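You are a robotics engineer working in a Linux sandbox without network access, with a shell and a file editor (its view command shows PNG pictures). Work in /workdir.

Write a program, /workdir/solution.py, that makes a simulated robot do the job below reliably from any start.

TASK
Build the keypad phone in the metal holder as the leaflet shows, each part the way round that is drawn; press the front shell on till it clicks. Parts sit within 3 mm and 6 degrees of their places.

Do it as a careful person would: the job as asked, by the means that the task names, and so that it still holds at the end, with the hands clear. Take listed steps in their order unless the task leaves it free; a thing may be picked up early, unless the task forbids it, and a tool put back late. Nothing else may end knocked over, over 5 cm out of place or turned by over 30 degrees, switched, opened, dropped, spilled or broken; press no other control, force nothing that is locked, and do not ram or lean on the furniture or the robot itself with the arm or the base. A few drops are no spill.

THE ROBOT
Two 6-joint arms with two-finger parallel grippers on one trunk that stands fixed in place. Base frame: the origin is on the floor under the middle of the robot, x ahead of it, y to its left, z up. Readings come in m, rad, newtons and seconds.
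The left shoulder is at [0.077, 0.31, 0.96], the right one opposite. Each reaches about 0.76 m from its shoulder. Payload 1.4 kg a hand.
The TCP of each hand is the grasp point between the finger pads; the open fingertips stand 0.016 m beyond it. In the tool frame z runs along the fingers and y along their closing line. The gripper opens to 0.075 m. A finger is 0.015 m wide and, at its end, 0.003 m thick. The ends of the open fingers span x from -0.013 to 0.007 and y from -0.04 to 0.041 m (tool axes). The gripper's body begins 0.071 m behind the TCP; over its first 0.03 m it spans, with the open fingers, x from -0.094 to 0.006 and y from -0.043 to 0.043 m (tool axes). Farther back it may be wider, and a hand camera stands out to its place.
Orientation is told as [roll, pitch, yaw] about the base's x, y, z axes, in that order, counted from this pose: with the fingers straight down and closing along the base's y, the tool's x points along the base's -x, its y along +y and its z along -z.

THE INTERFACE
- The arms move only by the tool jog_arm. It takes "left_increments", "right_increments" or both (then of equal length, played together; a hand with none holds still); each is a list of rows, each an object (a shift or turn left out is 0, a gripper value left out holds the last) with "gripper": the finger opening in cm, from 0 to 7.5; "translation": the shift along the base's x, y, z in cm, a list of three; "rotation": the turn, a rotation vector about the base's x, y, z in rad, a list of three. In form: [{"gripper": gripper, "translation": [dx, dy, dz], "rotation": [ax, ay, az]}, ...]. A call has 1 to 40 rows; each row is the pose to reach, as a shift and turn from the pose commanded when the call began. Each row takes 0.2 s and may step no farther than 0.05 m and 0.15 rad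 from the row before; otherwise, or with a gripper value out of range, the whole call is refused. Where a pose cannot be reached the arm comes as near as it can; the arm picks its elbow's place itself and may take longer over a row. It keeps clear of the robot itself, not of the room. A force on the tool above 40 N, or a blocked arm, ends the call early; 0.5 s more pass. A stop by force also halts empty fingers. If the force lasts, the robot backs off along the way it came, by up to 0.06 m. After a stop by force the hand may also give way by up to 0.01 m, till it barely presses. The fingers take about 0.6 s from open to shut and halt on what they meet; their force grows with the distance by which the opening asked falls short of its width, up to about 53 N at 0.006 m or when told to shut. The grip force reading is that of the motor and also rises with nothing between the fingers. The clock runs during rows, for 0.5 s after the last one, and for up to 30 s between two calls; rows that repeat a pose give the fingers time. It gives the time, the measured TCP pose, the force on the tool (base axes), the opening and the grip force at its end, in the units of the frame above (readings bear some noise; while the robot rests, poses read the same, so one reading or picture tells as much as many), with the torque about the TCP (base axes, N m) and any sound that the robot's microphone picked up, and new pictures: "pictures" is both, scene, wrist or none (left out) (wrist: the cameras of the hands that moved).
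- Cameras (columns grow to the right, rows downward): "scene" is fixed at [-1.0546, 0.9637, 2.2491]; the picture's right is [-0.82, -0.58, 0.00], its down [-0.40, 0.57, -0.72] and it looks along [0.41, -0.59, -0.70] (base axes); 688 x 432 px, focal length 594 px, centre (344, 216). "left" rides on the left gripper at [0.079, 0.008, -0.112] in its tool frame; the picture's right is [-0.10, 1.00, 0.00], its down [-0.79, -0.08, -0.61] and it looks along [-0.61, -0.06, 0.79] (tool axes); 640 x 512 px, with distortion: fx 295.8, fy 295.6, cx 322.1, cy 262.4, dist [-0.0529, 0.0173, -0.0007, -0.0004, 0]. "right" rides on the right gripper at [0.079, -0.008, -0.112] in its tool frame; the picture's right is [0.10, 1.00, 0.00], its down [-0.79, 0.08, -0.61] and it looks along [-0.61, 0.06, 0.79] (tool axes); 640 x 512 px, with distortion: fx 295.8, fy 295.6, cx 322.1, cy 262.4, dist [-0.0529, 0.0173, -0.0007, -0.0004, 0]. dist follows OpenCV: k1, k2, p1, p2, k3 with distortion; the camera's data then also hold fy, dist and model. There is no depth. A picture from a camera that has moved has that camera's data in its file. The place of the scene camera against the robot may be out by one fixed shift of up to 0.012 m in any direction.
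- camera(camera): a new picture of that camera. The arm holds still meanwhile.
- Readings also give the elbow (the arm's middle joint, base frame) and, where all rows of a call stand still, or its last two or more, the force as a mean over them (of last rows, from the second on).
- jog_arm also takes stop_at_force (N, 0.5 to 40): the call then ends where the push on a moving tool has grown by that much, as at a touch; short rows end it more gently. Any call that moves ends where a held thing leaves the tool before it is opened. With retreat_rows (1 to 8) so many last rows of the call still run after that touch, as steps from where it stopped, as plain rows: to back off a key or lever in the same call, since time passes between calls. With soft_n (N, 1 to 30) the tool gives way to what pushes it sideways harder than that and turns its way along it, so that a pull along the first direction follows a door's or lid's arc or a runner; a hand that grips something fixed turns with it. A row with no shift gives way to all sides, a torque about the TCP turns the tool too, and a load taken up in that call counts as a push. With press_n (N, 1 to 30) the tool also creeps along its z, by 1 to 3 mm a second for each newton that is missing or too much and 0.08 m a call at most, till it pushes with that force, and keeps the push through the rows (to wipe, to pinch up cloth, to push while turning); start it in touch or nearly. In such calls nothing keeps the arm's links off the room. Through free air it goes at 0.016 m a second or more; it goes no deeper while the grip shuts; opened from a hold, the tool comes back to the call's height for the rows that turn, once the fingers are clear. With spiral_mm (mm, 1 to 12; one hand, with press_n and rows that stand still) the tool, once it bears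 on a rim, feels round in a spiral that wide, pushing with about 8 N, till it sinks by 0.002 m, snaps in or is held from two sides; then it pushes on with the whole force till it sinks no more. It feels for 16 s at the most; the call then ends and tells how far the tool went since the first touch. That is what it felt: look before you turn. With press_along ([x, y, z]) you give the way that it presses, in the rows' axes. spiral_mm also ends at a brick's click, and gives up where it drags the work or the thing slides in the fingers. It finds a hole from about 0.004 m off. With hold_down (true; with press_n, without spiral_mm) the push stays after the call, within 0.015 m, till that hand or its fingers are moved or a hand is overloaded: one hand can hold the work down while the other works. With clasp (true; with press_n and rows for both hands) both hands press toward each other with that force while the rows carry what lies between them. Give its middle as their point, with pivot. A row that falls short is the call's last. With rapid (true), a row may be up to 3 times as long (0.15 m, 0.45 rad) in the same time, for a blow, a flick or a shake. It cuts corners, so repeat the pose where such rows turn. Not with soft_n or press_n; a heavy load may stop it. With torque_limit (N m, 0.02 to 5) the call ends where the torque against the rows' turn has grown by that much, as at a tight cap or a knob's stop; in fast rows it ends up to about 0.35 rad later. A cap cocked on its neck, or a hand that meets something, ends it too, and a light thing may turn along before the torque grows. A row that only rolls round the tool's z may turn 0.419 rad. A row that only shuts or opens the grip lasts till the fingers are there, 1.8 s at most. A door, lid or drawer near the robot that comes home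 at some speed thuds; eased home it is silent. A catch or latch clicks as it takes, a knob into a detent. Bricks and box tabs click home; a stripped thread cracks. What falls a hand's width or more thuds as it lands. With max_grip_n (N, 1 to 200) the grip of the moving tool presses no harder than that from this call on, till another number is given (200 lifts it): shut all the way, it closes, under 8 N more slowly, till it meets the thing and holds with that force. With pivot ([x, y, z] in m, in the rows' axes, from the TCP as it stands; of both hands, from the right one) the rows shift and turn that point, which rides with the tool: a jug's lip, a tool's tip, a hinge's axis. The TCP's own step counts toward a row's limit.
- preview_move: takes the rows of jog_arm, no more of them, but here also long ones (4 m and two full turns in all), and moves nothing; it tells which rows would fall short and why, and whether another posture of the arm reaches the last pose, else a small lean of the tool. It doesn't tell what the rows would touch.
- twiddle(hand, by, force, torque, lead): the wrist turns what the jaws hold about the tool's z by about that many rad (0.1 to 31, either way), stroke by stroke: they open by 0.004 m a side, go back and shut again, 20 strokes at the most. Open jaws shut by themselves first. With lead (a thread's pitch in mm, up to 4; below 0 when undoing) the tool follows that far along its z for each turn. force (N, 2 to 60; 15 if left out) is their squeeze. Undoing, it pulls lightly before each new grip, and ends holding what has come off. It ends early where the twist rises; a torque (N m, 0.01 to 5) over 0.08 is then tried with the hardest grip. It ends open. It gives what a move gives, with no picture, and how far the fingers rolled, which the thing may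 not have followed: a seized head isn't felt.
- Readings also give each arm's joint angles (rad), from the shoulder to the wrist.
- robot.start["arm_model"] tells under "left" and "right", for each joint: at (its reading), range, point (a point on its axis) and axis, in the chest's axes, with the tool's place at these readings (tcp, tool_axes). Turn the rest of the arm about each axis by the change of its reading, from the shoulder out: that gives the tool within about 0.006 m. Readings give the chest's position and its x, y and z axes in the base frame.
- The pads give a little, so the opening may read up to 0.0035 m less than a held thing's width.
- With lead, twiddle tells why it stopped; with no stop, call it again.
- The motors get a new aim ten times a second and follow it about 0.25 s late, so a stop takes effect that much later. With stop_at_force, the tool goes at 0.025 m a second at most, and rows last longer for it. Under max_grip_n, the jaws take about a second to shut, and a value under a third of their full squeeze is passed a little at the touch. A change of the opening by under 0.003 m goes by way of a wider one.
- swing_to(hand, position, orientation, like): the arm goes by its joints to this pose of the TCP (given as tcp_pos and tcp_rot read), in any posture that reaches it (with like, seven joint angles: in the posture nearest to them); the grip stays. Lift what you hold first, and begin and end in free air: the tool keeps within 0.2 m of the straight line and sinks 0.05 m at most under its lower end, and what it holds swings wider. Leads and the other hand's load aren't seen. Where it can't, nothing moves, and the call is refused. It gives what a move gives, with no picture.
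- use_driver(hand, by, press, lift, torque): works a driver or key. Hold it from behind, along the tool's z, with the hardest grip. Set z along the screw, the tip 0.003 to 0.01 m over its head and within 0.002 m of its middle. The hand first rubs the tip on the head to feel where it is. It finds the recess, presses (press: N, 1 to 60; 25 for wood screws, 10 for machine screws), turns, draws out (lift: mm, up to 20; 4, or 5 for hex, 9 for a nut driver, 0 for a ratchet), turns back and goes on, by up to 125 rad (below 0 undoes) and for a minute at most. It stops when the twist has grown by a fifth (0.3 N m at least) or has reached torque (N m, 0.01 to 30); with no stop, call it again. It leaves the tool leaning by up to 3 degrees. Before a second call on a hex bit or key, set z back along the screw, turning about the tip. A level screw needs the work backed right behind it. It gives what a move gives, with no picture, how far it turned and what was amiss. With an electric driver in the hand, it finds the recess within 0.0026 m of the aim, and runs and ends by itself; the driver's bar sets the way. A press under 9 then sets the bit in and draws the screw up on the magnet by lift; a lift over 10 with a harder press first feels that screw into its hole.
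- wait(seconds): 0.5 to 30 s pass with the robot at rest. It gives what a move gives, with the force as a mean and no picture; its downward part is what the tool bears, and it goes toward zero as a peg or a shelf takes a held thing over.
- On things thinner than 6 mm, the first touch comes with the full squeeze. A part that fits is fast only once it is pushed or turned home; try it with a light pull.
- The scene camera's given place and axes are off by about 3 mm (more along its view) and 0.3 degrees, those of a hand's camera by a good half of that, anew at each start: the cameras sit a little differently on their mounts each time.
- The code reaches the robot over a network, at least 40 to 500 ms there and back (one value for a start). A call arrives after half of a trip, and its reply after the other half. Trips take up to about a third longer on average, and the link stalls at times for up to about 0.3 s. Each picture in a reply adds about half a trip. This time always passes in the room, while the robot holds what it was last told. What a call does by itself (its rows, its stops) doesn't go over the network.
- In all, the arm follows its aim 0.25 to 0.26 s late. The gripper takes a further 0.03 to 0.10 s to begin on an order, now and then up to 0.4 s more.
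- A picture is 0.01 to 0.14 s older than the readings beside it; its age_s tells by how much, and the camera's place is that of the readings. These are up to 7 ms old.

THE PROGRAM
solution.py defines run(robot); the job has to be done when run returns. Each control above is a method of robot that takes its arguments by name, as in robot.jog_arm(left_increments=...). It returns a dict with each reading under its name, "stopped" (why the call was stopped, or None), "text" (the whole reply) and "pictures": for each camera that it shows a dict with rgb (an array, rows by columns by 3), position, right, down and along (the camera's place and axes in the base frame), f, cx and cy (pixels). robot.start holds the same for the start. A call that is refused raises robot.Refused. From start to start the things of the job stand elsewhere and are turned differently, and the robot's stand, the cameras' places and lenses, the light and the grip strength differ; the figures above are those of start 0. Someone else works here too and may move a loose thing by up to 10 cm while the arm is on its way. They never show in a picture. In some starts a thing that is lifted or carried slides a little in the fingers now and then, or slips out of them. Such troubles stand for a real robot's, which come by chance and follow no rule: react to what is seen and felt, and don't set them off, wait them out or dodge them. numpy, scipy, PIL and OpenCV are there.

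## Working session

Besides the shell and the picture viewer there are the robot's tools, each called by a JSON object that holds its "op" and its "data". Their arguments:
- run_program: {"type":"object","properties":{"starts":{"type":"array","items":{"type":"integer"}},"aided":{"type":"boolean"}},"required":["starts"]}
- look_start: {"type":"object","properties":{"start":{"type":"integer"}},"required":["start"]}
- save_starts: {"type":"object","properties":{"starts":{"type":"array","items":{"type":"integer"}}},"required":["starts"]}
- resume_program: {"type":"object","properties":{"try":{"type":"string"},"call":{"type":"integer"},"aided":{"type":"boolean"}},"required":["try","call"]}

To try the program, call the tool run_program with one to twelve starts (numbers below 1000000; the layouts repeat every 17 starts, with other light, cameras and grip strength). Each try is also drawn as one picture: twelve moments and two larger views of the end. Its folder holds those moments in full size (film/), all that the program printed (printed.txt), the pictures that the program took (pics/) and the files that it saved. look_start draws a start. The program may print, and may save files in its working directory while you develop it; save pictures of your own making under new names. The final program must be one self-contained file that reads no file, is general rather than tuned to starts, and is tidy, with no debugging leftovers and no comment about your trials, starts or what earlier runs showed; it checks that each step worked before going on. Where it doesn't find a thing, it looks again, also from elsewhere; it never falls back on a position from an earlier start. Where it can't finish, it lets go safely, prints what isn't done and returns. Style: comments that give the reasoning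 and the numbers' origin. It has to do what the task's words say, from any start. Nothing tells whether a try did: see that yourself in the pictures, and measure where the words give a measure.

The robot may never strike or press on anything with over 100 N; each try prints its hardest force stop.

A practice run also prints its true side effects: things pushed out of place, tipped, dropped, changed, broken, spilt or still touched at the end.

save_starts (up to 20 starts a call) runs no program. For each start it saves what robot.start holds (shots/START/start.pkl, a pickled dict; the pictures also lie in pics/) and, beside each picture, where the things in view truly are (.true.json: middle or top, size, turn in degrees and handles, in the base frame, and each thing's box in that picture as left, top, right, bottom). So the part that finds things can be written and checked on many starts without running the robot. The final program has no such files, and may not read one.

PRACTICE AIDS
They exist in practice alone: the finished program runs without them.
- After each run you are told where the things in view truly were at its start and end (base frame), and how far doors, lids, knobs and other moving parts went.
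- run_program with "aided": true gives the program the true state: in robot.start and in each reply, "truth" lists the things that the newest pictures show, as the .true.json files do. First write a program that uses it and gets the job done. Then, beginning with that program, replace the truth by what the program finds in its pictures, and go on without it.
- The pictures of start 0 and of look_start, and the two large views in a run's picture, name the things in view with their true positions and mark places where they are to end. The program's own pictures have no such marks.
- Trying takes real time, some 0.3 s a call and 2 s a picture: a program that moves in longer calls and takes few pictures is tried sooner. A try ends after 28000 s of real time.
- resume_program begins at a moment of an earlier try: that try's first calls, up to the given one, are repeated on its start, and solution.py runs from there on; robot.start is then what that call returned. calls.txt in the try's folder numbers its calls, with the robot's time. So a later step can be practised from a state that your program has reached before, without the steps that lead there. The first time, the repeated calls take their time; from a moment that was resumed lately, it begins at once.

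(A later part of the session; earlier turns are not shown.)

```bash
cd /workdir; cat src/e_world.py src/f_plan.py
```

```text
# --------------------------------------------------------------------------
# What is where.
# --------------------------------------------------------------------------

class Thing:
    def __init__(self, name, shape, height=STAND, lying=(6, 2)):
        self.name, self.shape = name, shape
        self.height = height         # where its underside is expected,
        self.lying = lying           # and how sure that and its levelness are (mm, degrees)
        self.estimate = None         # its pose in the room, or in the hand that holds it
        self.known = False
        self.hand = None
        self.fit = None              # the fit that confirmed it in the last picture


class World:
    def __init__(self, robot, things):
        self.kalman = Filter()
        self.arms = [Arm(robot, side, self.kalman) for side in ('left', 'right')]
        self.things = things
        for thing in things:
            thing.estimate = self.kalman.add(np.eye(4), np.eye(6))
        self.arm = self.picture = None       # the newest picture, and whose it is

    def locate(self, thing):
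        pose, rows = thing.estimate.value, self.kalman.rows(thing.estimate)
        if thing.hand is None:
            return pose, rows
        tool, tool_rows = thing.hand.tool()
        return tool @ pose, rows + adjoint(inv(pose)) @ tool_rows

    def pose(self, thing):
        return self.locate(thing)[0]

    def relative(self, base, thing):
        """A thing's pose and rows in the axes of a (pose, rows) pair."""
        pose, rows = self.locate(thing)
        pose = inv(base[0]) @ pose
        return pose, rows - adjoint(inv(pose)) @ base[1]

    def hand_over(self, thing, hand):
        """From now on the thing moves with this hand; with None, it stays where it is."""
        self.kalman.recast(thing.estimate, *(self.relative(hand.tool(), thing) if hand else self.locate(thing)))
        thing.hand = hand

    def turn(self, thing, yaw):
        """Counts a thing's axes as turned, where it looks the same so."""
        self.kalman.recast(thing.estimate, thing.estimate.value @ flat(yaw=yaw),
                           adjoint(flat(yaw=-yaw)) @ self.kalman.rows(thing.estimate))

    def centre(self, part, grip):
        """Closing fingers push a part into their middle and turn it flat against them."""
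        into_part = adjoint(inv(part.estimate.value))
        self.kalman.loosen(part.estimate, into_part @ np.diag([0.5, 3, 0.4, 0.05, 0.015, 0.1]) ** 2 @ into_part.T)
        squeeze = into_part @ np.diag([50, 0.15, 50, 0.015, 1, 0.008]) ** 2 @ into_part.T
        self.kalman.update(lambda: (part.estimate.value, self.kalman.rows(part.estimate)),
                           inv(grip), inv(squeeze), np.zeros(6))

    def pin(self, thing, base, place, play):
        """Takes in that a thing is at a place on a base, within a play (a covariance)."""
        self.kalman.update(lambda: self.relative(self.locate(base), thing), place, inv(play), np.zeros(6))

    def neighbours(self, pose, distance, but):
        return [thing for thing in self.things if thing.known and thing is not but and
                norm((self.pose(thing) - pose)[:2, 3]) < distance + norm(thing.shape.size[:2]) / 2]

    def visibility(self, thing, pose, alone=False):
        """A function that tells which of the thing's edge points the newest picture shows."""
        camera, shape = self.arm.camera()[0], thing.shape
        screens = [(gripper_solids(self.arm.opening), self.arm.mount.value, 1.5)]
        for other in () if alone else self.neighbours(camera @ pose, norm(shape.size[:2]) / 2 + 50, thing):
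            screens.append((other.shape.solids, inv(self.pose(other)) @ camera, 0.4))

        def visible(pose):
            points = mapped(pose, shape.points)
            shown = shape.facing(inv(pose)[:3, 3]) & self.picture.covers(points)
            points *= 1 - 2 / norm(points, axis=1, keepdims=True)    # clear of what it lies on
            for solids, frame, margin in screens:
                shown[shown] = ~hidden(solids, frame[:3, 3], mapped(frame, points[shown]), margin)
            return np.flatnonzero(shown)
        return visible

    def fit_floor(self, shape, pose):
        """The errors of a fit that no number of edge points averages away."""
        distance, size = norm(pose[:3, 3]), norm(shape.size[:2])
        blur = 0.25 * distance / self.picture.focal[0]
        ray = pose[:3, 3] @ pose[:3, :3] / distance
        floor = np.diag([blur] * 3 + [2.5 * blur / size] * 3) ** 2
        # A small thing's size in the picture errs alike every time, so it tells little of its distance.
        floor[:3, :3] += np.outer(ray, ray) * ((1.5 + (45 / size) ** 2) * blur * distance / size) ** 2
        return floor

    def take_in(self, fit, shape, predict):
        soften = inv(np.eye(6) + fit.weights @ self.fit_floor(shape, fit.pose))
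        self.kalman.update(predict, fit.pose, soften @ fit.weights, soften @ fit.pull)

    def fit_known(self, thing, leeway=0):
        """A known thing's fit where it is expected, or None."""
        expected, rows = self.relative(self.arm.camera(), thing)
        if norm(expected[:3, 3]) > 330 + thing.shape.size[1]:
            return None
        doubt = self.kalman.doubt(rows) + leeway
        held = thing.hand is not None        # then it lies in the fingers' shadow
        fit = self.picture.fit(thing.shape, expected, doubt + self.fit_floor(thing.shape, expected),
                               self.visibility(thing, expected), lenient=held)
        if not fit or len(fit.found) < 10 or fit.cost > 25:
            return None
        if fit.share < (0.35 if held else 0.45 if len(fit.found) > 80 else 0.58):
            return None
        # Sought more than some 9 mm around, a few edges may fit anything.
        return fit if np.trace(doubt[:2, :2]) < 2 * 3 ** 2 or self.plausible(thing, fit) else None

    def track(self, thing, leeway=0, least=0):
        """Confirms a known thing; with leeway (a covariance), also if it has moved that much."""
        fit = self.fit_known(thing, leeway)
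        if not fit or fit.share < least:
            return False
        self.kalman.loosen(thing.estimate, leeway)
        self.take_in(fit, thing.shape, lambda: self.relative(self.arm.camera(), thing))
        thing.fit = fit
        return True

    def retrace(self, thing, leeways, least=0):
        """Confirms a thing with that leeway which gives the best fit."""
        fits = [(fit.merit, k) for k, leeway in enumerate(leeways) if (fit := self.fit_known(thing, leeway))]
        return bool(fits) and self.track(thing, leeways[max(fits)[1]], least)

    def agree(self, fits, a, b):
        """Whether two things' fits lie to each other as their estimates do."""
        pose, rows = self.relative(self.locate(a), b)
        doubt = self.kalman.doubt(rows)
        for thing, carry in ((a, adjoint(inv(pose))), (b, np.eye(6))):
            blur = inv(fits[thing].weights + inv(spread(30, 30, 10, 10))) + self.fit_floor(thing.shape, fits[thing].pose)
            doubt = doubt + carry @ blur @ carry.T
        error = twist(inv(fits[a].pose @ pose) @ fits[b].pose)
        return error @ inv(doubt) @ error < 30

    def track_all(self):
        """Gives how many of the large things in view are confirmed, less how many are not."""
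        things = [thing for thing in self.things if thing.known and thing.hand in (None, self.arm)]
        fits = {thing: fit for thing in things if (fit := self.fit_known(thing))}
        # The first fit pins the camera down for the others. A thing that was moved
        # would mislead, so it is the clearest of those that most others agree with.
        ranks = {a: (sum(self.agree(fits, a, b) for b in fits), fits[a].merit) for a in fits}
        balance = 0
        for thing in sorted(things, key=lambda thing: ranks.get(thing, (0, 0)), reverse=True):
            pose = self.relative(self.arm.camera(), thing)[0]
            if self.track(thing):
                balance += not thing.shape.is_small
            elif norm(pose[:3, 3]) < 300 and len(self.visibility(thing, pose)(pose)) > 80:
                balance -= not thing.shape.is_small
        return balance

    def look(self, arm):
        """Takes in the picture that came with the arm's last move."""
        self.arm, self.picture = arm, Picture(arm.reply['pictures'][arm.side])
        for thing in self.things:
            thing.fit = None
        if self.track_all() < -1:        # then it is the arm that is misjudged
            print('RECAL', arm.robot.n)  #D
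            for thing in self.things:
                thing.fit = None
            self.kalman.loosen(arm.errors, ARM_ERRORS / 2)
            self.track_all()

    def calibrate(self):
        """The open fingers in the picture tell how the camera sits on the hand."""
        mount, shape = self.arm.mount, fingers_shape(self.arm.opening)

        def predict():
            return inv(mount.value), -adjoint(mount.value) @ self.kalman.rows(mount)
        expected, rows = predict()
        doubt = self.kalman.doubt(rows) + self.fit_floor(shape, expected)
        fit = self.picture.fit(shape, expected, doubt, lambda pose: np.arange(len(shape.points)))
        if fit and fit.share > 0.7:
            self.take_in(fit, shape, predict)
            return True
        return False

    def plausible(self, thing, fit):
        """Whether a fit is good enough to take for the thing, found anew."""
        shape = thing.shape
        facing = shape.facing(inv(fit.pose)[:3, 3])
        facing, found = (np.bincount(shape.group[which], minlength=len(shape.groups)) for which in (facing, fit.found))
        needed = np.minimum(10, 0.3 * facing)

        def colours(points):
            return sample(self.picture.log, self.picture.project(mapped(fit.pose, points)))

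        def colour(points):
            return np.median(colours(points), 0)

        if thing.name == 'holder':       # with its strip covered, a bare other end tells the way round
            turned = fit.pose @ flat(yaw=math.pi)
            in_view = (shape.group[self.visibility(thing, turned)(turned)] == 1).mean() > 0.1
            if in_view and np.abs(np.diff(colours(np.array([(x, 73, 0) for x in range(-22, 23, 4)])))).max() < 0.3:
                needed[1:] = 0, 16
        if (min(fit.shares.values()) < 0.4 or (found < needed).any()
                or len(fit.shown) < min(90, 0.55 * facing.sum()) or fit.cost > 20):
            return False
        if shape.is_small:
            # Any clutter gives so short an outline some edges: the mark and the colour must fit too.
            marks = fit.shown[shape.group[fit.shown] == 1]
            around, within = (colour(shape.points[marks] + out * shape.outward[marks]) for out in (1, -1.4))
            if thing.name == 'motor' and np.diff(within - around).min() < 0.08:
                return False             # its mark is blue, unlike the holder's screws
            return fit.share + fit.shares.get('mark', 0) > 1.45 and norm(np.diff(around) + shape.tint) < 0.3
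        if thing.name == 'keypad':       # the mended phone has the same keys in a green shell
            if colour(np.array([(x, y, 4) for x in (-22.5, 22.5) for y in range(-20, 21, 5)])) @ CUES['green'] > 0.2:
                return False
        return fit.share > 0.68

    def seek(self, thing, within=lambda pose: True):
        """Searches the whole of the newest picture for a thing."""
        camera, camera_rows = self.arm.camera()
        shape, picture = thing.shape, self.picture
        blocked = np.zeros(picture.rgb.shape[:2], np.float32)
        for side in (-1, 1):
            finger = np.r_[FINGER_POINTS, [(x, y, -60) for x in (9, -60) for y in (0, 26)]]
            finger = (finger + [0, self.arm.opening / 2, 0]) * [1, side, 1]
            pixels = picture.project(mapped(inv(self.arm.mount.value), finger))
            cv2.fillConvexPoly(blocked, cv2.convexHull(pixels.astype(np.int32)), 1)
        blocked = cv2.dilate(blocked, np.ones((7, 7)))
        prior = spread(15, *thing.lying, 15)
        best = None
        for pose in filter(within, picture.proposals(shape, camera, thing.height, blocked)):
            fits = []
            # An outline looks the same either way round, so both ways compete.
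            for yaw in (0, math.pi) if shape.turns == 1 else (0,):
                expected = inv(camera) @ pose @ flat(yaw=yaw)
                unsure = self.kalman.doubt(adjoint(inv(expected)) @ camera_rows)
                # The proposal is where the picture shows the thing, whatever its distance.
                ray = expected[:3, 3] @ expected[:3, :3] / norm(expected[:3, 3])
                scope = spread(0.4 + norm(shape.size) / 80, 0.1, thing.lying[1] / 2, 3)
                scope[:3, :3] += np.outer(ray, ray) * (thing.lying[0] ** 2 + unsure[2, 2]) / 2
                scope[3:5, 3:5] += unsure[3:5, 3:5]
                # A small part may lie higher than expected, on what would otherwise hide it.
                visible = self.visibility(thing, expected, alone=shape.is_small)
                fits.append(picture.fit(shape, expected, prior + unsure, visible, scope))
            fit = max(filter(None, fits), key=lambda fit: fit.merit, default=None)
            # Of a part that the picture's border or a finger cuts, a corner would fit several ways round.
            whole = fit and (shape.size[0] > 80 or len(self.visibility(thing, fit.pose, alone=True)(fit.pose))
                             > 0.85 * shape.facing(inv(fit.pose)[:3, 3]).sum())
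            if whole and self.plausible(thing, fit) and (best is None or fit.merit > best.merit):
                best = fit
            if best and best.share > 0.85 and len(best.found) > 90:
                break
        if best is None:
            return False
        found = camera @ best.pose
        self.kalman.reset(thing.estimate, flat(*found[:2, 3], thing.height, yaw_of(found)), prior)
        thing.known, thing.hand, thing.fit = True, None, best
        self.take_in(best, shape, lambda: self.relative(self.arm.camera(), thing))
        return True




# --------------------------------------------------------------------------
# Choosing how to move a part.
# --------------------------------------------------------------------------

LEANS = np.arange(0, 41, 5) * DEGREE     # beyond 40 degrees the camera comes too low
PAD = np.array([(x, 0, FINGERTIP[2] - back) for back in np.arange(0, 12, 0.5)
                for x in np.arange(7, -6 - 0.7 * back, -0.5)])
GAPS = (1.6, 2.5, 4.5)                   # the gripper takes no step under 3 mm
BENCH = np.array([[0, 0, 1, -TABLE]])
REGRIP = 4               # cost of laying a part down on the way; a plain move costs about 1


def hand_pose(x, y, z, yaw=0.0, lean=0.0):
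    """Fingers down, and leaning so that they point away from the camera's side."""
    return flat(x, y, z, yaw) @ motion([0, 0, 0, 0, -lean, 0]) @ FINGERS_DOWN


class Grip:
    """A way to hold a part: where the tool is in the part's axes."""

    def __init__(self, quarter, lean, width, top, tip, along):
        self.width, self.lean, self.tip = width, lean, tip
        self.family = quarter, along
        pose = hand_pose(0, 0, 0, 0, lean)
        pose = raised(pose, tip - mapped(pose, PAD)[:, 2].min())
        pad = mapped(pose, PAD)
        # The stretch of the pads that touches the part lies around the point along it.
        self.pose = flat(yaw=quarter * math.pi / 2) @ flat(along - pad[pad[:, 2] < top, 0].mean()) @ pose
        self.is_narrow = width < 10      # then the fingers hide too much of the part to seat it
        # A steep lean gives the camera a grazing view, with glare. Leaning back is
        # only for parts so near that the robot's own trunk would hide them.
        self.cost = 0.06 * abs(lean / DEGREE - 10) + 0.05 * max(0, lean / DEGREE - 20) ** 2
        self.cost += 0.6 * (lean < 0) + 4 * self.is_narrow


class Part(Thing):
    def __init__(self, name, shape, parent, seat, entry, holds, **lying):
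        super().__init__(name, shape, **lying)
        self.parent = parent
        self.seats = [flat(*seat, math.tau * k / shape.turns) for k in range(shape.turns)]
        self.entry = entry           # how high over its seat it must be to pass the guides
        self.home = None             # (mat, pose on it) where it is laid out
        self.rests = []              # (thing, pose on it) where it can wait for a new grip
        self.pad = None              # (part, point on it): a flat top in the phone to set a small part on
        self.checks = 0              # how often it was looked at in its seat
        self.installed = False
        self.grips = []
        # A hold is the fingertips' height over the underside, then for holds off
        # the middle: how far off, and the width and height of what is gripped.
        for rank, (tip, *other) in enumerate(holds):
            for quarter, lean in itertools.product(range(4), [-5 * DEGREE, *LEANS]):
                along, width, top = other or (0, shape.size[1 - quarter % 2], shape.size[2])
                if width < 60 and (quarter % 2 or not other):
                    self.grips.append(Grip(quarter, lean, width, top, tip, along))
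                    self.grips[-1].cost += rank


class Move:
    """Taking a part with a grip to a pose on another thing."""

    def __init__(self, arm, grip, gaps, base, place, seating, cost):
        self.arm, self.grip = arm, grip
        self.gaps = gaps             # between fingers and part, before taking it and after leaving it
        self.base, self.place, self.seating, self.cost = base, place, seating, cost

    def onto(self, base, point):
        """The move that ends, turned the same way, at a point on another part of the phone."""
        return Move(self.arm, self.grip, (GAPS[1], GAPS[1]), base, flat(*point, yaw_of(self.place)), False, self.cost)


class Planner:
    """Finds moves for one part among the things as they lie now."""

    def __init__(self, world, part):
        self.world, self.part = world, part
        self.memo = {}

    def room(self, pose, grip, gap, solids):
        """How far the fingers, opened by the gap, stay from everything beside them."""
        points = np.concatenate([(FINGER_POINTS + [0, grip.width / 2 + out, 0]) * [1, side, 1]
                                 for side in (-1, 1) for out in (0, gap)])
        points = mapped(pose @ grip.pose, points)
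        room = 9.0
        for solid in solids:
            distances = points @ solid[:, :3].T + solid[:, 3]
            # Heights are known better, and a soft arm may brush a top: 0.3 mm do there.
            distances[:, solid[:, 2] > 0.9] *= 5
            room = min(room, distances.max(1).min())
        return room

    def strain(self, arm, tool):
        """The cost of working at a pose, or None if the arm cannot both get there and rise from there."""
        tool = arm.rough_reading(tool)
        low = arm.chain.inverse(raised(tool, 10))
        high = arm.chain.inverse(raised(tool, 55)) if arm.chain.slack(low) > 0.09 else None
        if arm.chain.slack(high) < 0.09 or high[2] < 0.35:
            return None
        # Near a joint's end the arm is hard to steer; with the elbow under 0.8 rad it wanders by 3 mm.
        return 0.1 / arm.chain.slack(low) + 12 * max(0, 0.95 - low[2])

    def options(self, pose):
        """The cost and the fingers' gap for each arm and grip that can hold the part at a pose."""
        if pose.tobytes() in self.memo:
            return self.memo[pose.tobytes()]
        solids = [BENCH]
        for thing in self.world.neighbours(pose, 110, self.part):
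            solids += [solid @ inv(self.world.pose(thing)) for solid in thing.shape.solids]
        options = self.memo[pose.tobytes()] = {}
        for grip in self.part.grips:
            strains = {arm: cost for arm in self.world.arms if (cost := self.strain(arm, pose @ grip.pose))}
            if strains:
                room, gap = max((min(self.room(pose, grip, gap, solids), gap + 1), gap) for gap in GAPS)
                if room > 0.7:
                    options.update({(arm, grip): (cost + 3 * max(0, 2.2 - room) + 0.3 * (max(GAPS) - gap), gap)
                                    for arm, cost in strains.items()})
        return options

    def moves(self, start, base, places, seating):
        """All moves from a pose to one of these places on a base, the best first."""
        moves = []
        for place in places:
            end = self.world.pose(base) @ place
            taking, leaving = self.options(start), self.options(end)
            turn = abs(yaw_of(inv(start) @ end))
            for arm, grip in filter(leaving.__contains__, taking):
                costs, gaps = zip(taking[arm, grip], leaving[arm, grip])
                if not (seating and grip.is_narrow):
                    moves.append(Move(arm, grip, gaps, base, place, seating, grip.cost + sum(costs) + 0.3 * turn))
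        return sorted(moves, key=lambda move: move.cost)

    def plan(self, start, ask):
        """The next move: into the seat if one grip does it well, or else onto a rest; or None.

        ask(arm, pose) tells whether the hand keeps clear of the robot's body there.
        """
        part, answers = self.part, {}

        def is_clear(arm, grip, pose):
            known = answers.setdefault((arm, grip.family, pose.tobytes()), {})
            if grip.lean not in known:
                # More lean only brings the hand nearer to the trunk.
                known[grip.lean] = (all(clear for lean, clear in known.items() if lean < grip.lean)
                                    and ask(arm, pose @ grip.pose))
            return known[grip.lean]

        def first_clear(moves, start):
            for move in moves:
                stops = [move, move.onto(*part.pad)] if part.pad and move.seating else [move]
                ends = [start] + [self.world.pose(stop.base) @ stop.place for stop in stops]
                if all(self.strain(move.arm, end @ move.grip.pose) and is_clear(move.arm, move.grip, end)
                       for end in ends):
                    return move
            return None

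        best = first_clear(self.moves(start, part.parent, part.seats, True), start)
        limit = best.cost if best else math.inf
        detours = []
        for base, place in part.rests if limit > REGRIP + 2 else ():
            if base.known:
                rest = self.world.pose(base) @ place
                first = self.moves(start, base, [place], False)
                second = first and self.moves(rest, part.parent, part.seats, True)
                if second:
                    detours.append((first[0].cost + second[0].cost + REGRIP, first, second, rest))
        for least, first, second, rest in sorted(detours, key=lambda detour: detour[0]):
            if least < limit:
                first, second = first_clear(first, start), first_clear(second, rest)
                if first and second and first.cost + second.cost + REGRIP < limit:
                    best, limit = first, first.cost + second.cost + REGRIP
        return best
```

```bash
cd /workdir; cat src/b_shapes.py
```

```text
# --------------------------------------------------------------------------
# The things. Sizes were measured in close pictures from many sides. Each has
# its origin in the middle of its underside, with y toward the phone's top.
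# --------------------------------------------------------------------------

TABLE = 740.0            # heights in the base frame: the bench,
MAT = TABLE + 4          # the grey mats on it,
PLATE = TABLE + 10       # the holder's plate
STAND = MAT + 8          # and the narrow stands that the parts lie on

# An edge is known by the mix of log(R, G, B) that is greater on its inner side.
# Logarithms make this independent of brightness and colour cast.
CUES = {
    'red': (1, -1, 0), 'green': (-1, 1, 0), 'blue': (-1, 0, 1), 'yellow': (.5, .5, -1),
    'light': (.33, .33, .33), 'dark': (-.33, -.33, -.33), 'metal': (-1, -.5, 1.5),
    'mat': (-1, -.6, .8), 'navy': (-1, -.4, .7), 'lit red': (2, 0, 0), 'shaded red': (-2, 0, 0),
}
# Where a side wall faces the camera its foot is the edge that shows; where it
# faces away, its top. Printed marks show from everywhere.
MARK, TOP, FOOT = range(3)


class Shape:
    """Points along a thing's edges, and the solids that it fills."""

    def __init__(self, width, length, height, turns=1, pitch=2.0, tint=None):
        self.size = np.array([width, length, height])
        self.is_small = tint is not None
        self.tint = tint         # of a small part's top around its mark: log(R / G) and log(G / B)
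        self.turns = turns       # how many ways round it looks the same
        self.pitch = pitch
        self.rows, self.groups, self.solids, self.screens = [], [], [], []

    def line(self, start, end, outward, cue, kind, group):
        start, way = np.array(start, float), np.subtract(end, start)
        length = norm(way)
        if group not in self.groups:
            self.groups.append(group)
        count = max(1, round((length - 1) / self.pitch))
        inset = min(0.7, length / 2)         # corners are blurred
        for along in inset + (length - 2 * inset) * (np.arange(count) + 0.5) / count:
            self.rows.append(np.r_[start + way * along / length, way / length, outward,
                                   CUES[cue], kind, self.groups.index(group)])

    def ring(self, outline, z, cue, kind, group, hole=False, skip=None):
        for k, (a, b) in enumerate(zip(outline, np.roll(outline, -1, 0))):
            if k != skip:
                outward = np.array([b[1] - a[1], a[0] - b[0], 0]) / norm(b - a)
                self.line((*a, z), (*b, z), -outward if hole else outward, cue, kind, group)

    def block(self, outline, bottom, top, cue, foot=True):
        self.ring(outline, top, cue, TOP, 'outline')
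        if foot:
            self.ring(outline, bottom, cue, FOOT, 'outline')
        self.solids.append(prism(outline, bottom, top))

    def finish(self):
        rows = np.array(self.rows)
        self.points, self.tangents, self.outward, self.cues = np.split(rows[:, :12], 4, axis=1)
        self.kind, self.group = rows[:, 12:].T.astype(int)
        self.corners = np.c_[rectangle(0, 0, *self.size[:2]), np.zeros(4)]
        return self

    def facing(self, eye):
        """Which edge points the thing itself lets an eye see."""
        rays = eye - self.points
        front = (rays * self.outward).sum(1) > 0
        shown = (self.kind == MARK) | (front == (self.kind == FOOT))
        steep = rays[:, 2] > 0.2 * norm(rays, axis=1)
        return shown & steep & ~hidden(self.screens, eye, self.points, -0.25)


QUADRANTS = list(itertools.product((-1, 1), repeat=2))


def holder_shape():
    shape = Shape(86, 158, 4)        # its origin lies in the top of the plate
    shape.block(rectangle(0, 0, 85.9, 158.1, 5), -10, 0, 'metal', foot=False)
    shape.ring(rectangle(0, -73.15, 52, 6), 0, 'yellow', MARK, 'strip')
    for sx, sy in QUADRANTS:
        shape.ring(circle(sx * 37.05, sy * 73.1, 3.5, 12), 0.3, 'dark', MARK, 'screws')
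        shape.solids.append(prism(rectangle(sx * 28, sy * 56, 3, 14), 0, 4))
        shape.solids.append(prism(rectangle(sx * 18, sy * 63, 19, 3), 0, 4))
    return shape.finish()


def mat_shape(length, stands):
    """A mat with its stands (x, y, width, length); its y points away from the robot."""
    shape = Shape(170, length, 4, turns=2, pitch=6.0)
    for s in (-1, 1):
        x, y = s * 85, s * length / 2
        shape.line((x, 6 - length / 2, 3.75), (x, length / 2 - 6, 3.75), (s, 0, 0), 'mat', TOP, 'sides')
        shape.line((-79, y, 3.75), (79, y, 3.75), (0, s, 0), 'mat', TOP, 'ends')
    shape.solids = [prism(rectangle(0, 0, 170, length), 0, 3.75)]
    shape.solids += [prism(rectangle(*stand), 3.75, STAND - TABLE) for stand in stands]
    return shape.finish()


def rear_shape():
    shape = Shape(52, 122, 3.5)      # height of the rim; the corner posts stand higher
    for s in (-1, 1):
        for z, kind, side, end in ((3.5, TOP, 46, 13), (0, FOOT, 56, 21)):
            shape.line((s * 26.15, -side, z), (s * 26.15, side, z), (s, 0, 0), 'red', kind, 'outline')
            shape.line((-end, s * 61.1, z), (end, s * 61.1, z), (0, s, 0), 'red', kind, 'outline')
        shape.line((s * 22.6, -46, 3.5), (s * 22.6, 46, 3.5), (-s, 0, 0), 'lit red', MARK, 'rim')
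        shape.line((-13, s * 57.75, 3.5), (13, s * 57.75, 3.5), (0, -s, 0), 'lit red', MARK, 'rim')
    for pocket in ((0, 14.1, 24.6, 13.6), (-9.5, 32.1, 12.6, 12.6), (9.5, 32.1, 12.6, 12.6),
                   (0, 48.15, 16.6, 8.6)):
        shape.ring(rectangle(*pocket), 1.2, 'shaded red', FOOT, 'pockets', hole=True)
    shape.screens = [prism(rectangle(sx * 20, sy * 54, 10, 13), 3.5, 12) for sx, sy in QUADRANTS]
    shape.solids = shape.screens + [prism(rectangle(0, 0, 52, 122), 0, 3.7)]
    return shape.finish()


def front_shape():
    shape = Shape(52, 122, 12.8)
    shape.block(rectangle(0, 0, 51.9, 121.9, 4), 0, 12.8, 'red')
    shape.ring(rectangle(0, 22.15, 31.9, 34.8), 12.8, 'red', TOP, 'screen window', hole=True)
    shape.ring(rectangle(0, -29.1, 34.3, 44.2), 12.8, 'red', TOP, 'key window', hole=True)
    shape.ring(rectangle(0, 49.45, 12.1, 1.9), 12.8, 'red', MARK, 'outline', hole=True)     # the slot
    return shape.finish()


def board_shape():
    shape = Shape(40.7, 110.6, 1.25)
    for z, kind in ((1.25, TOP), (0, FOOT)):     # the stretches that are free of guides
        for s in (-1, 1):
            for a, b in ((-42, -17), (8, 31)):
                shape.line((s * 20.35, a, z), (s * 20.35, b, z), (s, 0, 0), 'green', kind, 'outline')
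            shape.line((s * 11, 55.3, z), (s * 19, 55.3, z), (0, 1, 0), 'green', kind, 'outline')
        shape.line((-7, -55.3, z), (7, -55.3, z), (0, -1, 0), 'green', kind, 'outline')
    shape.ring(rectangle(0, 21.1, 26.2, 30.25), 1.25, 'green', MARK, 'outline', hole=True)     # the shield
    for column, row in itertools.product((-1, 0, 1), range(6)):
        shape.ring(circle(10.9 * column, -9.36 - 7.51 * row, 2.2, 6), 1.25, 'red', MARK, 'dots')
    shape.solids = [prism(rectangle(0, 0, 40.7, 110.6), 0, 1.25),
                    prism(rectangle(0, 49.5, 16, 9), 1.25, 2.8)]
    return shape.finish()


def battery_shape():
    shape = Shape(36, 52, 6.7)
    shape.ring(rectangle(0, -2.7, 36.15, 47), 6.7, 'blue', TOP, 'outline', skip=1)
    shape.ring(rectangle(0, 0, 36.15, 52.4), 0, 'blue', FOOT, 'outline')
    shape.line((-18, 20.8, 6.7), (18, 20.8, 6.7), (0, 1, 0), 'blue', MARK, 'strip')
    shape.ring(rectangle(0, 23.5, 36.15, 5.4), 6.7, 'light', MARK, 'strip', skip=3)
    for x in (4.03, 9.06, 14.09):
        shape.ring(rectangle(x, 23.6, 3.2, 3.5), 6.7, 'yellow', MARK, 'strip')
    shape.solids = [prism(rectangle(0, 0, 36, 52), 0, 6.7)]
    return shape.finish()


def display_shape():
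    shape = Shape(34.7, 43, 4.5)
    shape.block(rectangle(0, 0, 34.7, 43), 0, 4.5, 'light', foot=False)
    shape.ring(rectangle(0, 2.45, 32, 35.5), 4.5, 'dark', MARK, 'screen')
    shape.ring(rectangle(0, -19.13, 22.1, 4.75), 4.5, 'yellow', MARK, 'flex')
    return shape.finish()


def keypad_shape():
    shape = Shape(36, 46, 4.2)       # height of the base; the keys stand on it
    shape.block(rectangle(0, 0, 36.05, 46.15, 2), 0, 4.2, 'light')
    for column, row in itertools.product((-1, 0, 1), range(4)):
        shape.ring(rectangle(10.93 * column, 7.52 * row - 18, 9.95, 6.4), 7.2, 'light', TOP, 'keys')
    shape.ring(rectangle(-10.55, 14.25, 10.85, 12.7), 7.2, 'green', MARK, 'green key')
    shape.ring(rectangle(10.55, 14.25, 10.85, 12.7), 7.2, 'red', MARK, 'red key')
    shape.screens = [prism(rectangle(0, -0.45, 31.8, 41.5), 4.2, 7.2)]
    shape.solids += shape.screens
    return shape.finish()


def small_shape(size, radius, turns, tint, cue, marks, mark_cue):
    """Its edges are rounded, so its outline lies 0.2 mm within its size."""
    shape = Shape(*size, turns=turns, pitch=1.2, tint=tint)
    outline = rectangle(0, 0, size[0] - 0.4, size[1] - 0.4, radius)
    shape.ring(outline, size[2] - 0.2, cue, MARK, 'outline')     # it shows against a wall too
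    shape.ring(outline, 0.2, cue, FOOT, 'outline')
    shape.solids = [prism(outline, 0.2, size[2] - 0.2)]
    for outline in marks:
        shape.ring(outline, size[2] + 0.1, mark_cue, MARK, 'mark')
    return shape.finish()


def speaker_shape():
    return small_shape((24, 13, 6.8), 2.5, 2, (0.05, 0.05), 'dark', [rectangle(0, 0, 18.7, 8.3, 4)], 'light')


def torch_shape():
    lamps = [rectangle(x, 0, 4.95, 4.95) for x in (-4, 4)]
    return small_shape((16.2, 8.3, 6.7), 0, 2, (0.1, 0.15), 'light', lamps, 'yellow')


def lens_shape():
    return small_shape((12, 12, 6.8), 0, 4, (0.4, 0.5), 'yellow', [rectangle(0, 0, 7.05, 7.05)], 'dark')


def motor_shape():
    shape = Shape(12, 12, 6.8, turns=4, tint=(0.05, 0.05))       # its side is a mirror and shows no edge
    shape.ring(circle(0, 0, 5.7, 24), 6.6, 'light', MARK, 'outline')
    shape.ring(circle(0, 0, 3.5, 20), 6.9, 'navy', MARK, 'mark')
    shape.solids = [prism(circle(0, 0, 6, 12), 0, 6.8)]
    return shape.finish()


def earpiece_shape():
    return small_shape((14, 7, 4.8), 0, 2, (0.2, 0.6), 'yellow', [rectangle(0, 0, 9, 3.05)], 'dark')


# A finger is a blade. Its edge on the camera's side runs along the tool's z to
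# this corner; its flat end is 13 mm wide and 2.7 mm thick, and from there it
# widens by 0.7 and thickens by 0.16 mm for each mm (fitted to its silhouette).
# It touches a floor 1.3 mm sooner than the silhouette says.
FINGERTIP = np.array([7.0, 0.0, 17.3])
FINGER_POINTS = np.array([(x, y, FINGERTIP[2] - back) for back in (0, 2, 4, 7, 11, 16, 24, 34)
                          for x in np.linspace(7, -6 - 0.7 * back, 8)
                          for y in (0, 2.7 + 0.16 * back)])


def fingers_shape(opening):
    shape = Shape(13, opening, 0, pitch=1.5)
    tip, back = (7, 0, 16), (7, 2.68, 16)
    bend, root, heel = (7.6, 7.12, -11.66), (8.13, 12.05, -25), (-6, 0, 16)
    for s in (-1, 1):
        for a, b, outward in ((tip, back, (0, 0, 1)), (back, bend, (0, s, 0)),
                              (bend, root, (0, s, 0)), (tip, heel, (0, -s, 0))):
            ends = [(x, s * (opening / 2 + y), z) for x, y, z in (a, b)]
            shape.line(*ends, outward, 'dark', MARK, 'outline')
    return shape.finish()


def gripper_solids(opening):
    """What the fingers and their body hide from the hand's camera."""
    blade = [(7, 0, 16), (-6, 0, 16), (7, 3, 16), (-6, 3, 16)]
    blade += [(x, y, -71) for x in (9, -72) for y in (0, 27)]
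    solids = [convex([(x, s * (opening / 2 + y), z) for x, y, z in blade]) for s in (-1, 1)]
    return solids + [convex(list(itertools.product((8, -100), (-62, 62), (-62, -110))))]
```

```bash
cd /workdir; cat src/c_vision.py; cat dev/addon.py | head -80
```

```text
# --------------------------------------------------------------------------
# Pictures: finding shapes and fitting them.
# --------------------------------------------------------------------------

WORK_AREA = (170, 720, -340, 380)    # x and y between which things are sought


def sample(image, pixels):
    grid = pixels.reshape(len(pixels), -1, 2).astype(np.float32)
    values = cv2.remap(image, grid[..., 0], grid[..., 1], cv2.INTER_LINEAR,
                       borderMode=cv2.BORDER_REPLICATE)
    return values.reshape(*pixels.shape[:-1], -1)


def contrast(change, shape, which, lenient):
    """How well changes of log colour, inward across edges, agree with their cues.

    In the fingers' shadow a light thing may be darker than its ground, so
    with lenient any change counts at an outline, though for less.
    """
    agreement = (change * shape.cues[which][:, None]).sum(2)
    if not (lenient or shape.is_small):
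        return agreement
    return np.maximum(agreement, 0.35 * norm(change, axis=2) * (shape.group[which] == 0)[:, None])


class Fit:
    """A shape's pose in the camera's axes, and what the edges say about it."""

    def __init__(self, pose, shape, shown, found, weights, pull, cost):
        self.pose = pose
        self.shown, self.found = shown, found    # indices of edge points
        self.weights, self.pull = weights, pull  # normal equations of a twist from the pose
        self.cost = cost                         # squared sigmas from the expected pose
        self.share = len(found) / len(shown)
        totals = np.bincount(shape.group[shown], minlength=len(shape.groups))
        hits = np.bincount(shape.group[found], minlength=len(shape.groups))
        self.shares = {name: hit / total for name, hit, total in zip(shape.groups, hits, totals)
                       if total >= 4}
        self.merit = len(found) - 0.5 * len(shown) - 0.25 * cost


class Picture:
    def __init__(self, data):
        self.rgb = data['rgb'].astype(np.float32)
        self.log = np.log(self.rgb + 20)         # the 20 keeps noise in the dark small
        self.focal = np.array([data['f'], data.get('fy', data['f'])])
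        self.centre = np.array([data['cx'], data['cy']])
        self.distortion = data.get('dist', np.zeros(5))
        self.limit = np.array(self.rgb.shape[1::-1])
        self.slopes = {}

    def project(self, points):
        k1, k2, p1, p2, k3 = self.distortion
        depth = np.maximum(points[..., 2], 1.0)
        x, y = np.clip(points[..., 0] / depth, -2, 2), np.clip(points[..., 1] / depth, -2, 2)
        r = x * x + y * y
        return self.centre + self.focal * np.stack(
            [x * k + 2 * p1 * x * y + p2 * (r + 2 * x * x),
             y * k + 2 * p2 * x * y + p1 * (r + 2 * y * y)], -1)

    def covers(self, points):
        pixels = self.project(points)
        return ((pixels > 6) & (pixels < self.limit - 7)).all(-1) & (points[..., 2] > 30)

    def edges(self, shape, pose, which):
        """Pixels of edge points, their outward normals, and pixels moved per twist."""
        points = shape.points[which]
        pixels = self.project(mapped(pose, points))
        rate = np.stack([self.project(mapped(pose, points + 0.01 * axis)) - pixels
                         for axis in np.eye(3)], -1) / 0.01
        normals = (rate @ shape.tangents[which][..., None])[:, ::-1, 0] * [1, -1]
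        normals /= norm(normals, axis=1, keepdims=True)
        outward = (rate @ shape.outward[which][..., None])[..., 0]
        normals *= np.where((normals * outward).sum(1, keepdims=True) < 0, -1, 1)
        return pixels, normals, np.concatenate([rate, np.cross(points[:, None], rate)], -1)

    def match(self, shape, pose, which, reach, lenient):
        """Seeks each edge along its normal, up to reach pixels away."""
        pixels, normals, _ = self.edges(shape, pose, which)
        offsets = np.arange(-reach - 2.5, reach + 2.6, 0.5)
        line = pixels[:, None] + offsets[:, None] * normals[:, None]
        beside = normals[:, None, ::-1] * [1, -1]
        profile = sum(sample(self.rgb, line + k * beside) for k in (-1, 0, 1)) / 3
        logs = np.log(profile + 20)
        drop, offsets = contrast(logs[:, 3:-7] - logs[:, 7:-3], shape, which, lenient), offsets[5:-5]
        nearness = np.exp(-0.5 * (offsets / (0.9 * reach)) ** 2)
        best = (np.minimum(drop, 0.5 + 0.2 * drop) * nearness).argmax(1)
        rows = np.arange(len(best))
        strength = drop[rows, best]
        # The cue picks the edge; its exact place is the steepest change of the
        # plain colours, since logarithms would pull it to the darker side.
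        window = profile[rows[:, None], best[:, None] + np.arange(11)]
        difference = window[:, 1:3].mean(1) - window[:, 8:10].mean(1)
        level = (window * difference[:, None]).sum(2)
        slope = level[:, :-2] - level[:, 2:]
        peak = slope[:, 2:7].argmax(1) + 2
        a, b, c = (slope[rows, peak + k] for k in (-1, 0, 1))
        fraction = np.clip(0.5 * (a - c) / np.minimum(a - 2 * b + c, -1e-6), -1, 1)
        targets = pixels + normals * (offsets[best] + 0.5 * (peak - 4 + fraction))[:, None]
        good = (strength > 0.07) & (b >= a) & (b >= c)      # grain gives about 0.02
        return which[good], targets[good], np.minimum(1, strength[good] / 0.25)

    def slope(self, blur):
        if blur not in self.slopes:
            smooth = cv2.GaussianBlur(self.log, (0, 0), blur)
            self.slopes[blur] = [cv2.Sobel(smooth, cv2.CV_32F, *order) * blur / 8
                                 for order in ((1, 0), (0, 1))]
        return self.slopes[blur]

    def scan(self, shape, pose, which, doubt, lenient):
        """Tries a grid of poses within three sigmas; gives the best few and the grid's step."""
        which = which[::max(1, len(which) // 70)]
        pixels, normals, rate = self.edges(shape, pose, which)
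        root = np.linalg.cholesky(doubt)
        effect = (normals[:, None] @ rate)[:, 0] @ root / math.sqrt(len(which))
        _, sizes, axes = np.linalg.svd(effect, full_matrices=False)
        step = 1.0
        while np.prod(2 * np.floor(3 * sizes / step) + 1) > 6000:
            step *= 1.15
        steps = [np.arange(-n, n + 1) for n in np.floor(3 * sizes / step)]
        grid = np.stack(np.meshgrid(*steps), -1).reshape(-1, len(sizes))
        sigmas = grid * step / np.maximum(sizes, 1e-9)
        near = norm(sigmas, axis=1) < 4
        grid, sigmas = grid[near], sigmas[near]
        twists = sigmas @ axes @ root.T
        moved = pixels[:, None] + (rate @ twists.T).transpose(0, 2, 1)
        slopes = self.slope(1 if step < 2.2 else 2 if step < 4.5 else 4)
        change = -sum(sample(slopes[k], moved) * normals[:, k, None, None] for k in (0, 1))
        score = np.tanh(contrast(change, shape, which, lenient) / 0.05).mean(0) - 0.004 * (sigmas ** 2).sum(1)
        poses = []
        while len(poses) < 3 and score.max() > -1:
            best = score.argmax()
            poses.append(pose @ motion(twists[best]))
            score[norm(grid - grid[best], axis=1) < 2.5] = -2
        return poses, step

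    def refine(self, shape, pose, expected, doubt, visible, reach, lenient):
        """Robust least squares on the edges, held by the expected pose."""
        stiffness = inv(doubt)
        for reach in [r for r in (9, 6, 4, 3) if r <= reach] + [2, 1.5]:
            shown = visible(pose)
            if len(shown) < 8:
                return None
            which, targets, strength = self.match(shape, pose, shown, reach, lenient)
            if len(which) < 6:
                return None
            for last in (False, False, True):
                pixels, normals, rate = self.edges(shape, pose, which)
                errors = ((targets - pixels) * normals).sum(1)
                # Blur and shading make a group of edges look too wide or too
                # narrow as a whole, by some 0.25 px: one more unknown each.
                rows = np.c_[(normals[:, None] @ rate)[:, 0],
                             shape.group[which][:, None] == np.arange(len(shape.groups))]
                trust = strength / (1 + (errors / max(0.45, reach / 3.5)) ** 2) ** 1.5 / 0.4 ** 2
                matrix, vector = rows.T @ (rows * trust[:, None]), rows.T @ (trust * errors)
                coupling = matrix[:6, 6:] @ inv(matrix[6:, 6:] + np.eye(len(shape.groups)) / 0.25 ** 2)
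                weights = matrix[:6, :6] - coupling @ matrix[6:, :6]
                pull = vector[:6] - coupling @ vector[6:]
                away = twist(inv(expected) @ pose)
                if not last:
                    pose = pose @ motion(np.linalg.solve(weights + stiffness, pull - stiffness @ away))
        found = which[np.abs(errors) < 0.75]
        return Fit(pose, shape, shown, found, weights, pull, away @ stiffness @ away)

    def fit(self, shape, expected, doubt, visible, scope=None, lenient=False):
        """The best fit near the expected pose, or None. Scope narrows the first scan."""
        shown = visible(expected)
        if len(shown) < 8:
            return None
        starts, step = self.scan(shape, expected, shown, doubt if scope is None else scope, lenient)
        best = None
        for start in starts:
            fit = self.refine(shape, start, expected, doubt, visible, 1.5 * step + 1.5, lenient)
            if fit and (best is None or fit.merit > best.merit):
                best = fit
            if best and best.share > 0.8:
                break
        return best

    def proposals(self, shape, camera, height, blocked):
        """Level poses at which the shape's top matches the picture, seen from above."""
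        radius = norm(shape.size[:2]) / 2
        cell = float(np.clip(radius / 22, 1.0, 6.0))
        span = 1.3 * (camera[2, 3] - height) + 80         # farther out the view is too slanting
        xs, ys = (np.arange(max(WORK_AREA[2 * k], camera[k, 3] - span),
                            min(WORK_AREA[2 * k + 1], camera[k, 3] + span), cell) for k in (0, 1))
        if min(len(xs), len(ys)) < 8:
            return []
        plane = np.stack([*np.meshgrid(xs, ys), np.full((len(ys), len(xs)), height + shape.size[2])], -1)
        points = mapped(inv(camera), plane)
        pixels = self.project(points)
        free = self.covers(points) & (sample(blocked, pixels)[..., 0] < 0.5)
        plan = sample(cv2.GaussianBlur(self.log, (0, 0), 0.5 * cell), pixels)
        half = int(radius / cell) + 2

        @functools.cache
        def field(cue):
            """Direction in which the cue falls, fading out where it hardly does."""
            level = cv2.GaussianBlur((plan @ cue).astype(np.float32), (0, 0), 0.7)
            slope = np.stack([cv2.Sobel(level, cv2.CV_32F, *order) / 8 for order in ((1, 0), (0, 1))])
            return -slope * free / np.sqrt((slope ** 2).sum(0) + 0.04 ** 2)

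        @functools.cache
        def agreement(cue, sixteenth, lenient):
            def squared(cue, angle):
                cosine = field(cue)[0] * math.cos(angle) + field(cue)[1] * math.sin(angle)
                return cosine * np.abs(cosine)
            angle = sixteenth * math.pi / 8
            value = squared(cue, angle)
            if lenient:      # an edge of either sign counts, and one that runs across counts against
                value = 0.4 * value + 0.3 * sum(np.abs(squared(other, angle)) - np.abs(squared(other, angle + math.pi / 2))
                                                for other in (CUES['light'], CUES['red']))
            return np.pad(value, half).astype(np.float32)

        top = np.flatnonzero(shape.kind != FOOT)
        top = top[np.linspace(0, len(top) - 1, min(len(top), 110)).astype(int)]
        # Steps of yaw that move the corners by two cells.
        yaws = np.linspace(0, math.tau / shape.turns,
                           math.ceil(math.pi * radius / cell / shape.turns), endpoint=False)
        best, best_yaw = np.full(free.shape, -1.0), np.zeros(free.shape)
        for yaw in yaws:
            spots = np.round(mapped(flat(yaw=yaw), shape.points[top]) / cell + half).astype(int)
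            angles = np.arctan2(shape.outward[top, 1], shape.outward[top, 0]) + yaw
            score = np.zeros(free.shape, np.float32)
            for (column, row, _), cue, angle, group in zip(spots, shape.cues[top], angles, shape.group[top]):
                values = agreement(tuple(cue), round(angle * 8 / math.pi) % 16, shape.is_small and group == 0)
                score += values[row:row + len(ys), column:column + len(xs)]
            score /= len(top)
            best_yaw[score > best] = yaw
            best = np.maximum(best, score)
        poses = []
        # A large thing may be half covered, and any long edge matches a part of it.
        while len(poses) < 4 + min(radius, 90) / 5 and best.max() > 0.08:
            row, column = np.unravel_index(best.argmax(), best.shape)
            poses.append(flat(xs[column], ys[row], height, best_yaw[row, column]))
            cv2.circle(best, (int(column), int(row)), 4, -1, -1)
        return poses




# ---- development only ----
import pickle, sys, time, traceback, glob, os
RESUME = None
LIMIT = 12
def checkpoint(job, name):
    w = job.world
    if not isinstance(job.robot, Recorder): return
    start = dict(job.robot.start); start['pictures'] = {h: {a: b for a, b in p.items() if a != 'rgb'} for h, p in start['pictures'].items()}
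    state = dict(start=start, n=job.robot.n, cov=w.kalman.covariance, values=[e.value for e in w.kalman.estimates], busy=[a.side for a in job.busy], arm=w.arm.side,
                 things={t.name: (t.known, getattr(t, 'installed', False)) for t in w.things},
                 arms=[{k: getattr(a, k) for k in ('reading', 'opening', 'command', 'sag', 'effects', 'landings')} for a in w.arms], time=w.arm.reply['time'])
    pickle.dump(state, open(f'cp_{name.replace(" ", "_")}.pkl', 'wb'))
    print(f'CP {name} call {job.robot.n}')
def load_state(robot, file):
    s = pickle.load(open(file, 'rb')); now = robot.__dict__.get('now', robot.start); robot.start = s['start']; job = Job(robot); w = job.world
    w.kalman.covariance = s['cov']
    for e, v in zip(w.kalman.estimates, s['values']): e.value = v
    for t in w.things: t.known, t.installed = s['things'][t.name]
    for a, d in zip(w.arms, s['arms']): a.__dict__.update(d); a.reply = dict(a.reply, time=s['time'])
    job.busy = [a for a in w.arms if a.side in s['busy']]; w.arm = [a for a in w.arms if a.side == s['arm']][0]; robot.n = s['n']
    if 'time' in now: print('resumed', now['time'], s['time'], (w.arm.read(now) - w.arm.reading)[:3, 3].round(2))
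    return job
def restore(job):
    return load_state(job.robot, RESUME) if RESUME else job
class Recorder:
    def __init__(s, robot):
        s.robot = robot; s.start = robot.start; s.Refused = robot.Refused; s.n = 0; s.f = open('log.pkl', 'wb'); s.dump('start', {}, robot.start)
    def dump(s, name, k, r):
        r = dict(r); r['pictures'] = {h: {a: b for a, b in p.items() if a != 'rgb'} for h, p in r.get('pictures', {}).items()}
        pickle.dump((s.n, name, k, r, time.time()), s.f); s.f.flush()
    def __getattr__(s, name):
        def call(**k):
            r = getattr(s.robot, name)(**k); s.n += 1; s.dump(name, k, r); return r
        return call
_look = World.look
def _collect(w, arm):
    _look(w, arm)
    if isinstance(arm.robot, Recorder):
        with open('col.pkl', 'ab') as f:
            pickle.dump(dict(n=arm.robot.n, side=arm.side, data={k: v for k, v in arm.reply['pictures'][arm.side].items() if k != 'rgb'}, cam=arm.camera()[0], mount=arm.mount.value, opening=arm.opening,
                things={t.name: (w.pose(t), t.hand is not None, getattr(t, 'installed', False), t.fit.share if t.fit else 0) for t in w.things if t.known}), f)
World.look = _collect
_run = run
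def run(robot):
    t = time.time(); out = sys.stdout
    rec = Recorder(robot)
    if RESUME: rec.now, rec.start = rec.start, pickle.load(open(RESUME, 'rb'))['start']
    class Tee:
        def __init__(s): s.f = open('notes.txt', 'w'); s.skip = False
        def write(s, text):
            s.f.write(text); s.f.flush()
            if (text.startswith('[') and text.endswith(('l]', 'r]'))) or text.startswith('CP '): s.skip = True
            if not s.skip: out.write(text)
            if text.endswith('\n'): s.skip = False
        def flush(s): pass
    sys.stdout = Tee()
    try: _run(rec)
    except Exception: print(traceback.format_exc()[-700:])
    finally: sys.stdout = out
    print('real seconds', round(time.time() - t))
```

```bash
cd /workdir; ls runs | tr '\n' ' '; echo; ls runs/038_start37 runs/038_start33 | head -60; cat runs/038_start37/printed.txt; cat runs/038_start33/printed.txt; ls dev
```

```text
002_start1 003_start13 004_start13 005_start15 006_start15 007_start15 008_start0 008_start16 008_start4 008_start8 009_start1 010_start12 010_start9 011_start12 011_start9 012_start15 012_start22 013_start26 013_start29 014_start17 014_start46 015_start19 015_start63 016_start19 017_start19 018_start18 018_start20 018_start21 018_start23 019_start14 020_start14 020_start16 020_start20 021_start16 021_start20 022_start20 023_start18 023_start21 023_start23 023_start24 024_start35 024_start38 024_start40 024_start41 025_start51 025_start52 025_start56 025_start58 026_start68 026_start69 026_start77 026_start81 027_start76 027_start78 027_start94 027_start98 028_start98 029_start115 029_start87 029_start89 029_start91 030_start20 031_start20 032_start20 033_start20 034_start20 035_start20 036_start20 037_start31 037_start90 037_start92 037_start97 038_start33 038_start37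 038_start48 038_start96 039_start100 039_start102 039_start103 039_start110 039_start111 039_start112 040_start104 040_start106 040_start108 040_start119 040_start120 040_start132 
runs/038_start33:
calls.txt
col.pkl
cp_rear_shell.pkl
film
film.png
log.pkl
notes.txt
pics
printed.txt
solution.py

runs/038_start37:
calls.txt
col.pkl
cp_rear_shell.pkl
film
film.png
log.pkl
notes.txt
pics
printed.txt
solution.py
Trying again: the main board has come up with the rear shell.
Trying again: the main board has come up with the rear shell.
Trying again: the main board has come up with the rear shell.
Giving up: the rear shell is jammed in the part under it, and is left rather than forced. Not done: fitting the rear shell, fitting the battery, fitting the torch, fitting the loudspeaker, fitting the motor, fitting the rear camera, fitting the main board, fitting the earpiece, fitting the display, fitting the keypad, fitting the front shell, pressing the front shell on.
real seconds 359
Trying again: stopped in row 11 (right hand): the held thing left the tool; the commanded pose is now the measured one.
Trying again: the rear shell is not where it was.
Trying again: the main board has come up with the rear shell.
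Trying again: the rear shell is not where it was.
Trying again: the main board has come up with the rear shell.
Giving up: the rear shell is jammed in the part under it, and is left rather than forced. Not done: fitting the rear shell, fitting the battery, fitting the torch, fitting the loudspeaker, fitting the motor, fitting the rear camera, fitting the main board, fitting the earpiece, fitting the display, fitting the keypad, fitting the front shell, pressing the front shell on.
real seconds 363
addon.py
an11.py
an11b.py
an11c.py
an12.py
an13.py
an13b.py
an13c.py
an14.py
an7.py
ba.py
ba2.pkl
base0.py
calls.py
dbg.py
e1.py
ed.py
eng0.py
fitfinger.py
fitrear.py
jt.py
kin.py
layouts.json
layouts.py
look.py
main.py
mk.sh
mont.py
nt.sh
old.py
ov.py
pics.py
prof.py
replay.py
seekall.sh
t1.py
t_cmd.py
t_col.py
t_creep.py
t_crop.py
t_cue.py
t_held.py
t_hold.py
t_land.py
t_len.py
t_model.py
t_plan.py
t_rel.py
t_seat.py
t_seek.py
t_seek2.py
t_servo.py
t_small.py
t_stands.py
t_survey.py
t_tint.py
t_tip.py
t_track.py
t_var.py
t_view.py
t_z.py
util.py
x_e.py
x_e1.py
x_e2.py
x_e3.py
x_e4.py
x_glide.py
x_hyst.py
x_lib.py
x_peel.py
x_plan.py
x_pull.py
x_stop.py
x_upto.py
```

{"op": "look_start", "data": {"start": 3}}

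```text
time: 0.0
left_tcp_pos: [0.3462, 0.189, 0.956]
left_tcp_rot: [-0.006, 0.004, 0.0]
left_ft_force: [-0.1, 0.3, -0.1]
left_wrist_torque: [-0.01, 0.0, 0.01]
left_grip_width: 0.0751
left_finger_force: 0.0
left_joint angles: [0.321, 0.297, 0.0, 1.58, 1.269, 1.566, 0.323]
left_elbow: [0.152, 0.2691, 1.2119]
right_tcp_pos: [0.3161, -0.1041, 0.9561]
right_tcp_rot: [0.003, 0.004, 0.003]
right_ft_force: [-1.4, 0.9, -0.4]
right_wrist_torque: [-0.03, -0.05, 0.03]
right_grip_width: 0.0751
right_finger_force: 0.0
right_joint angles: [0.576, 0.337, 0.0, 1.527, 1.281, 1.566, 0.572]
right_elbow: [0.15, -0.2419, 1.209]
chest position: [-0.0001, -0.0001, 0.9599]
chest axes: [[1.0, 0.0, 0.0], [0.0, 1.0, 0.0], [0.0, 0.0, 1.0]]
pictures: runs/041_start3/pics/000_scene.png, runs/041_start3/pics/000_right.png, runs/041_start3/pics/000_left.png
```

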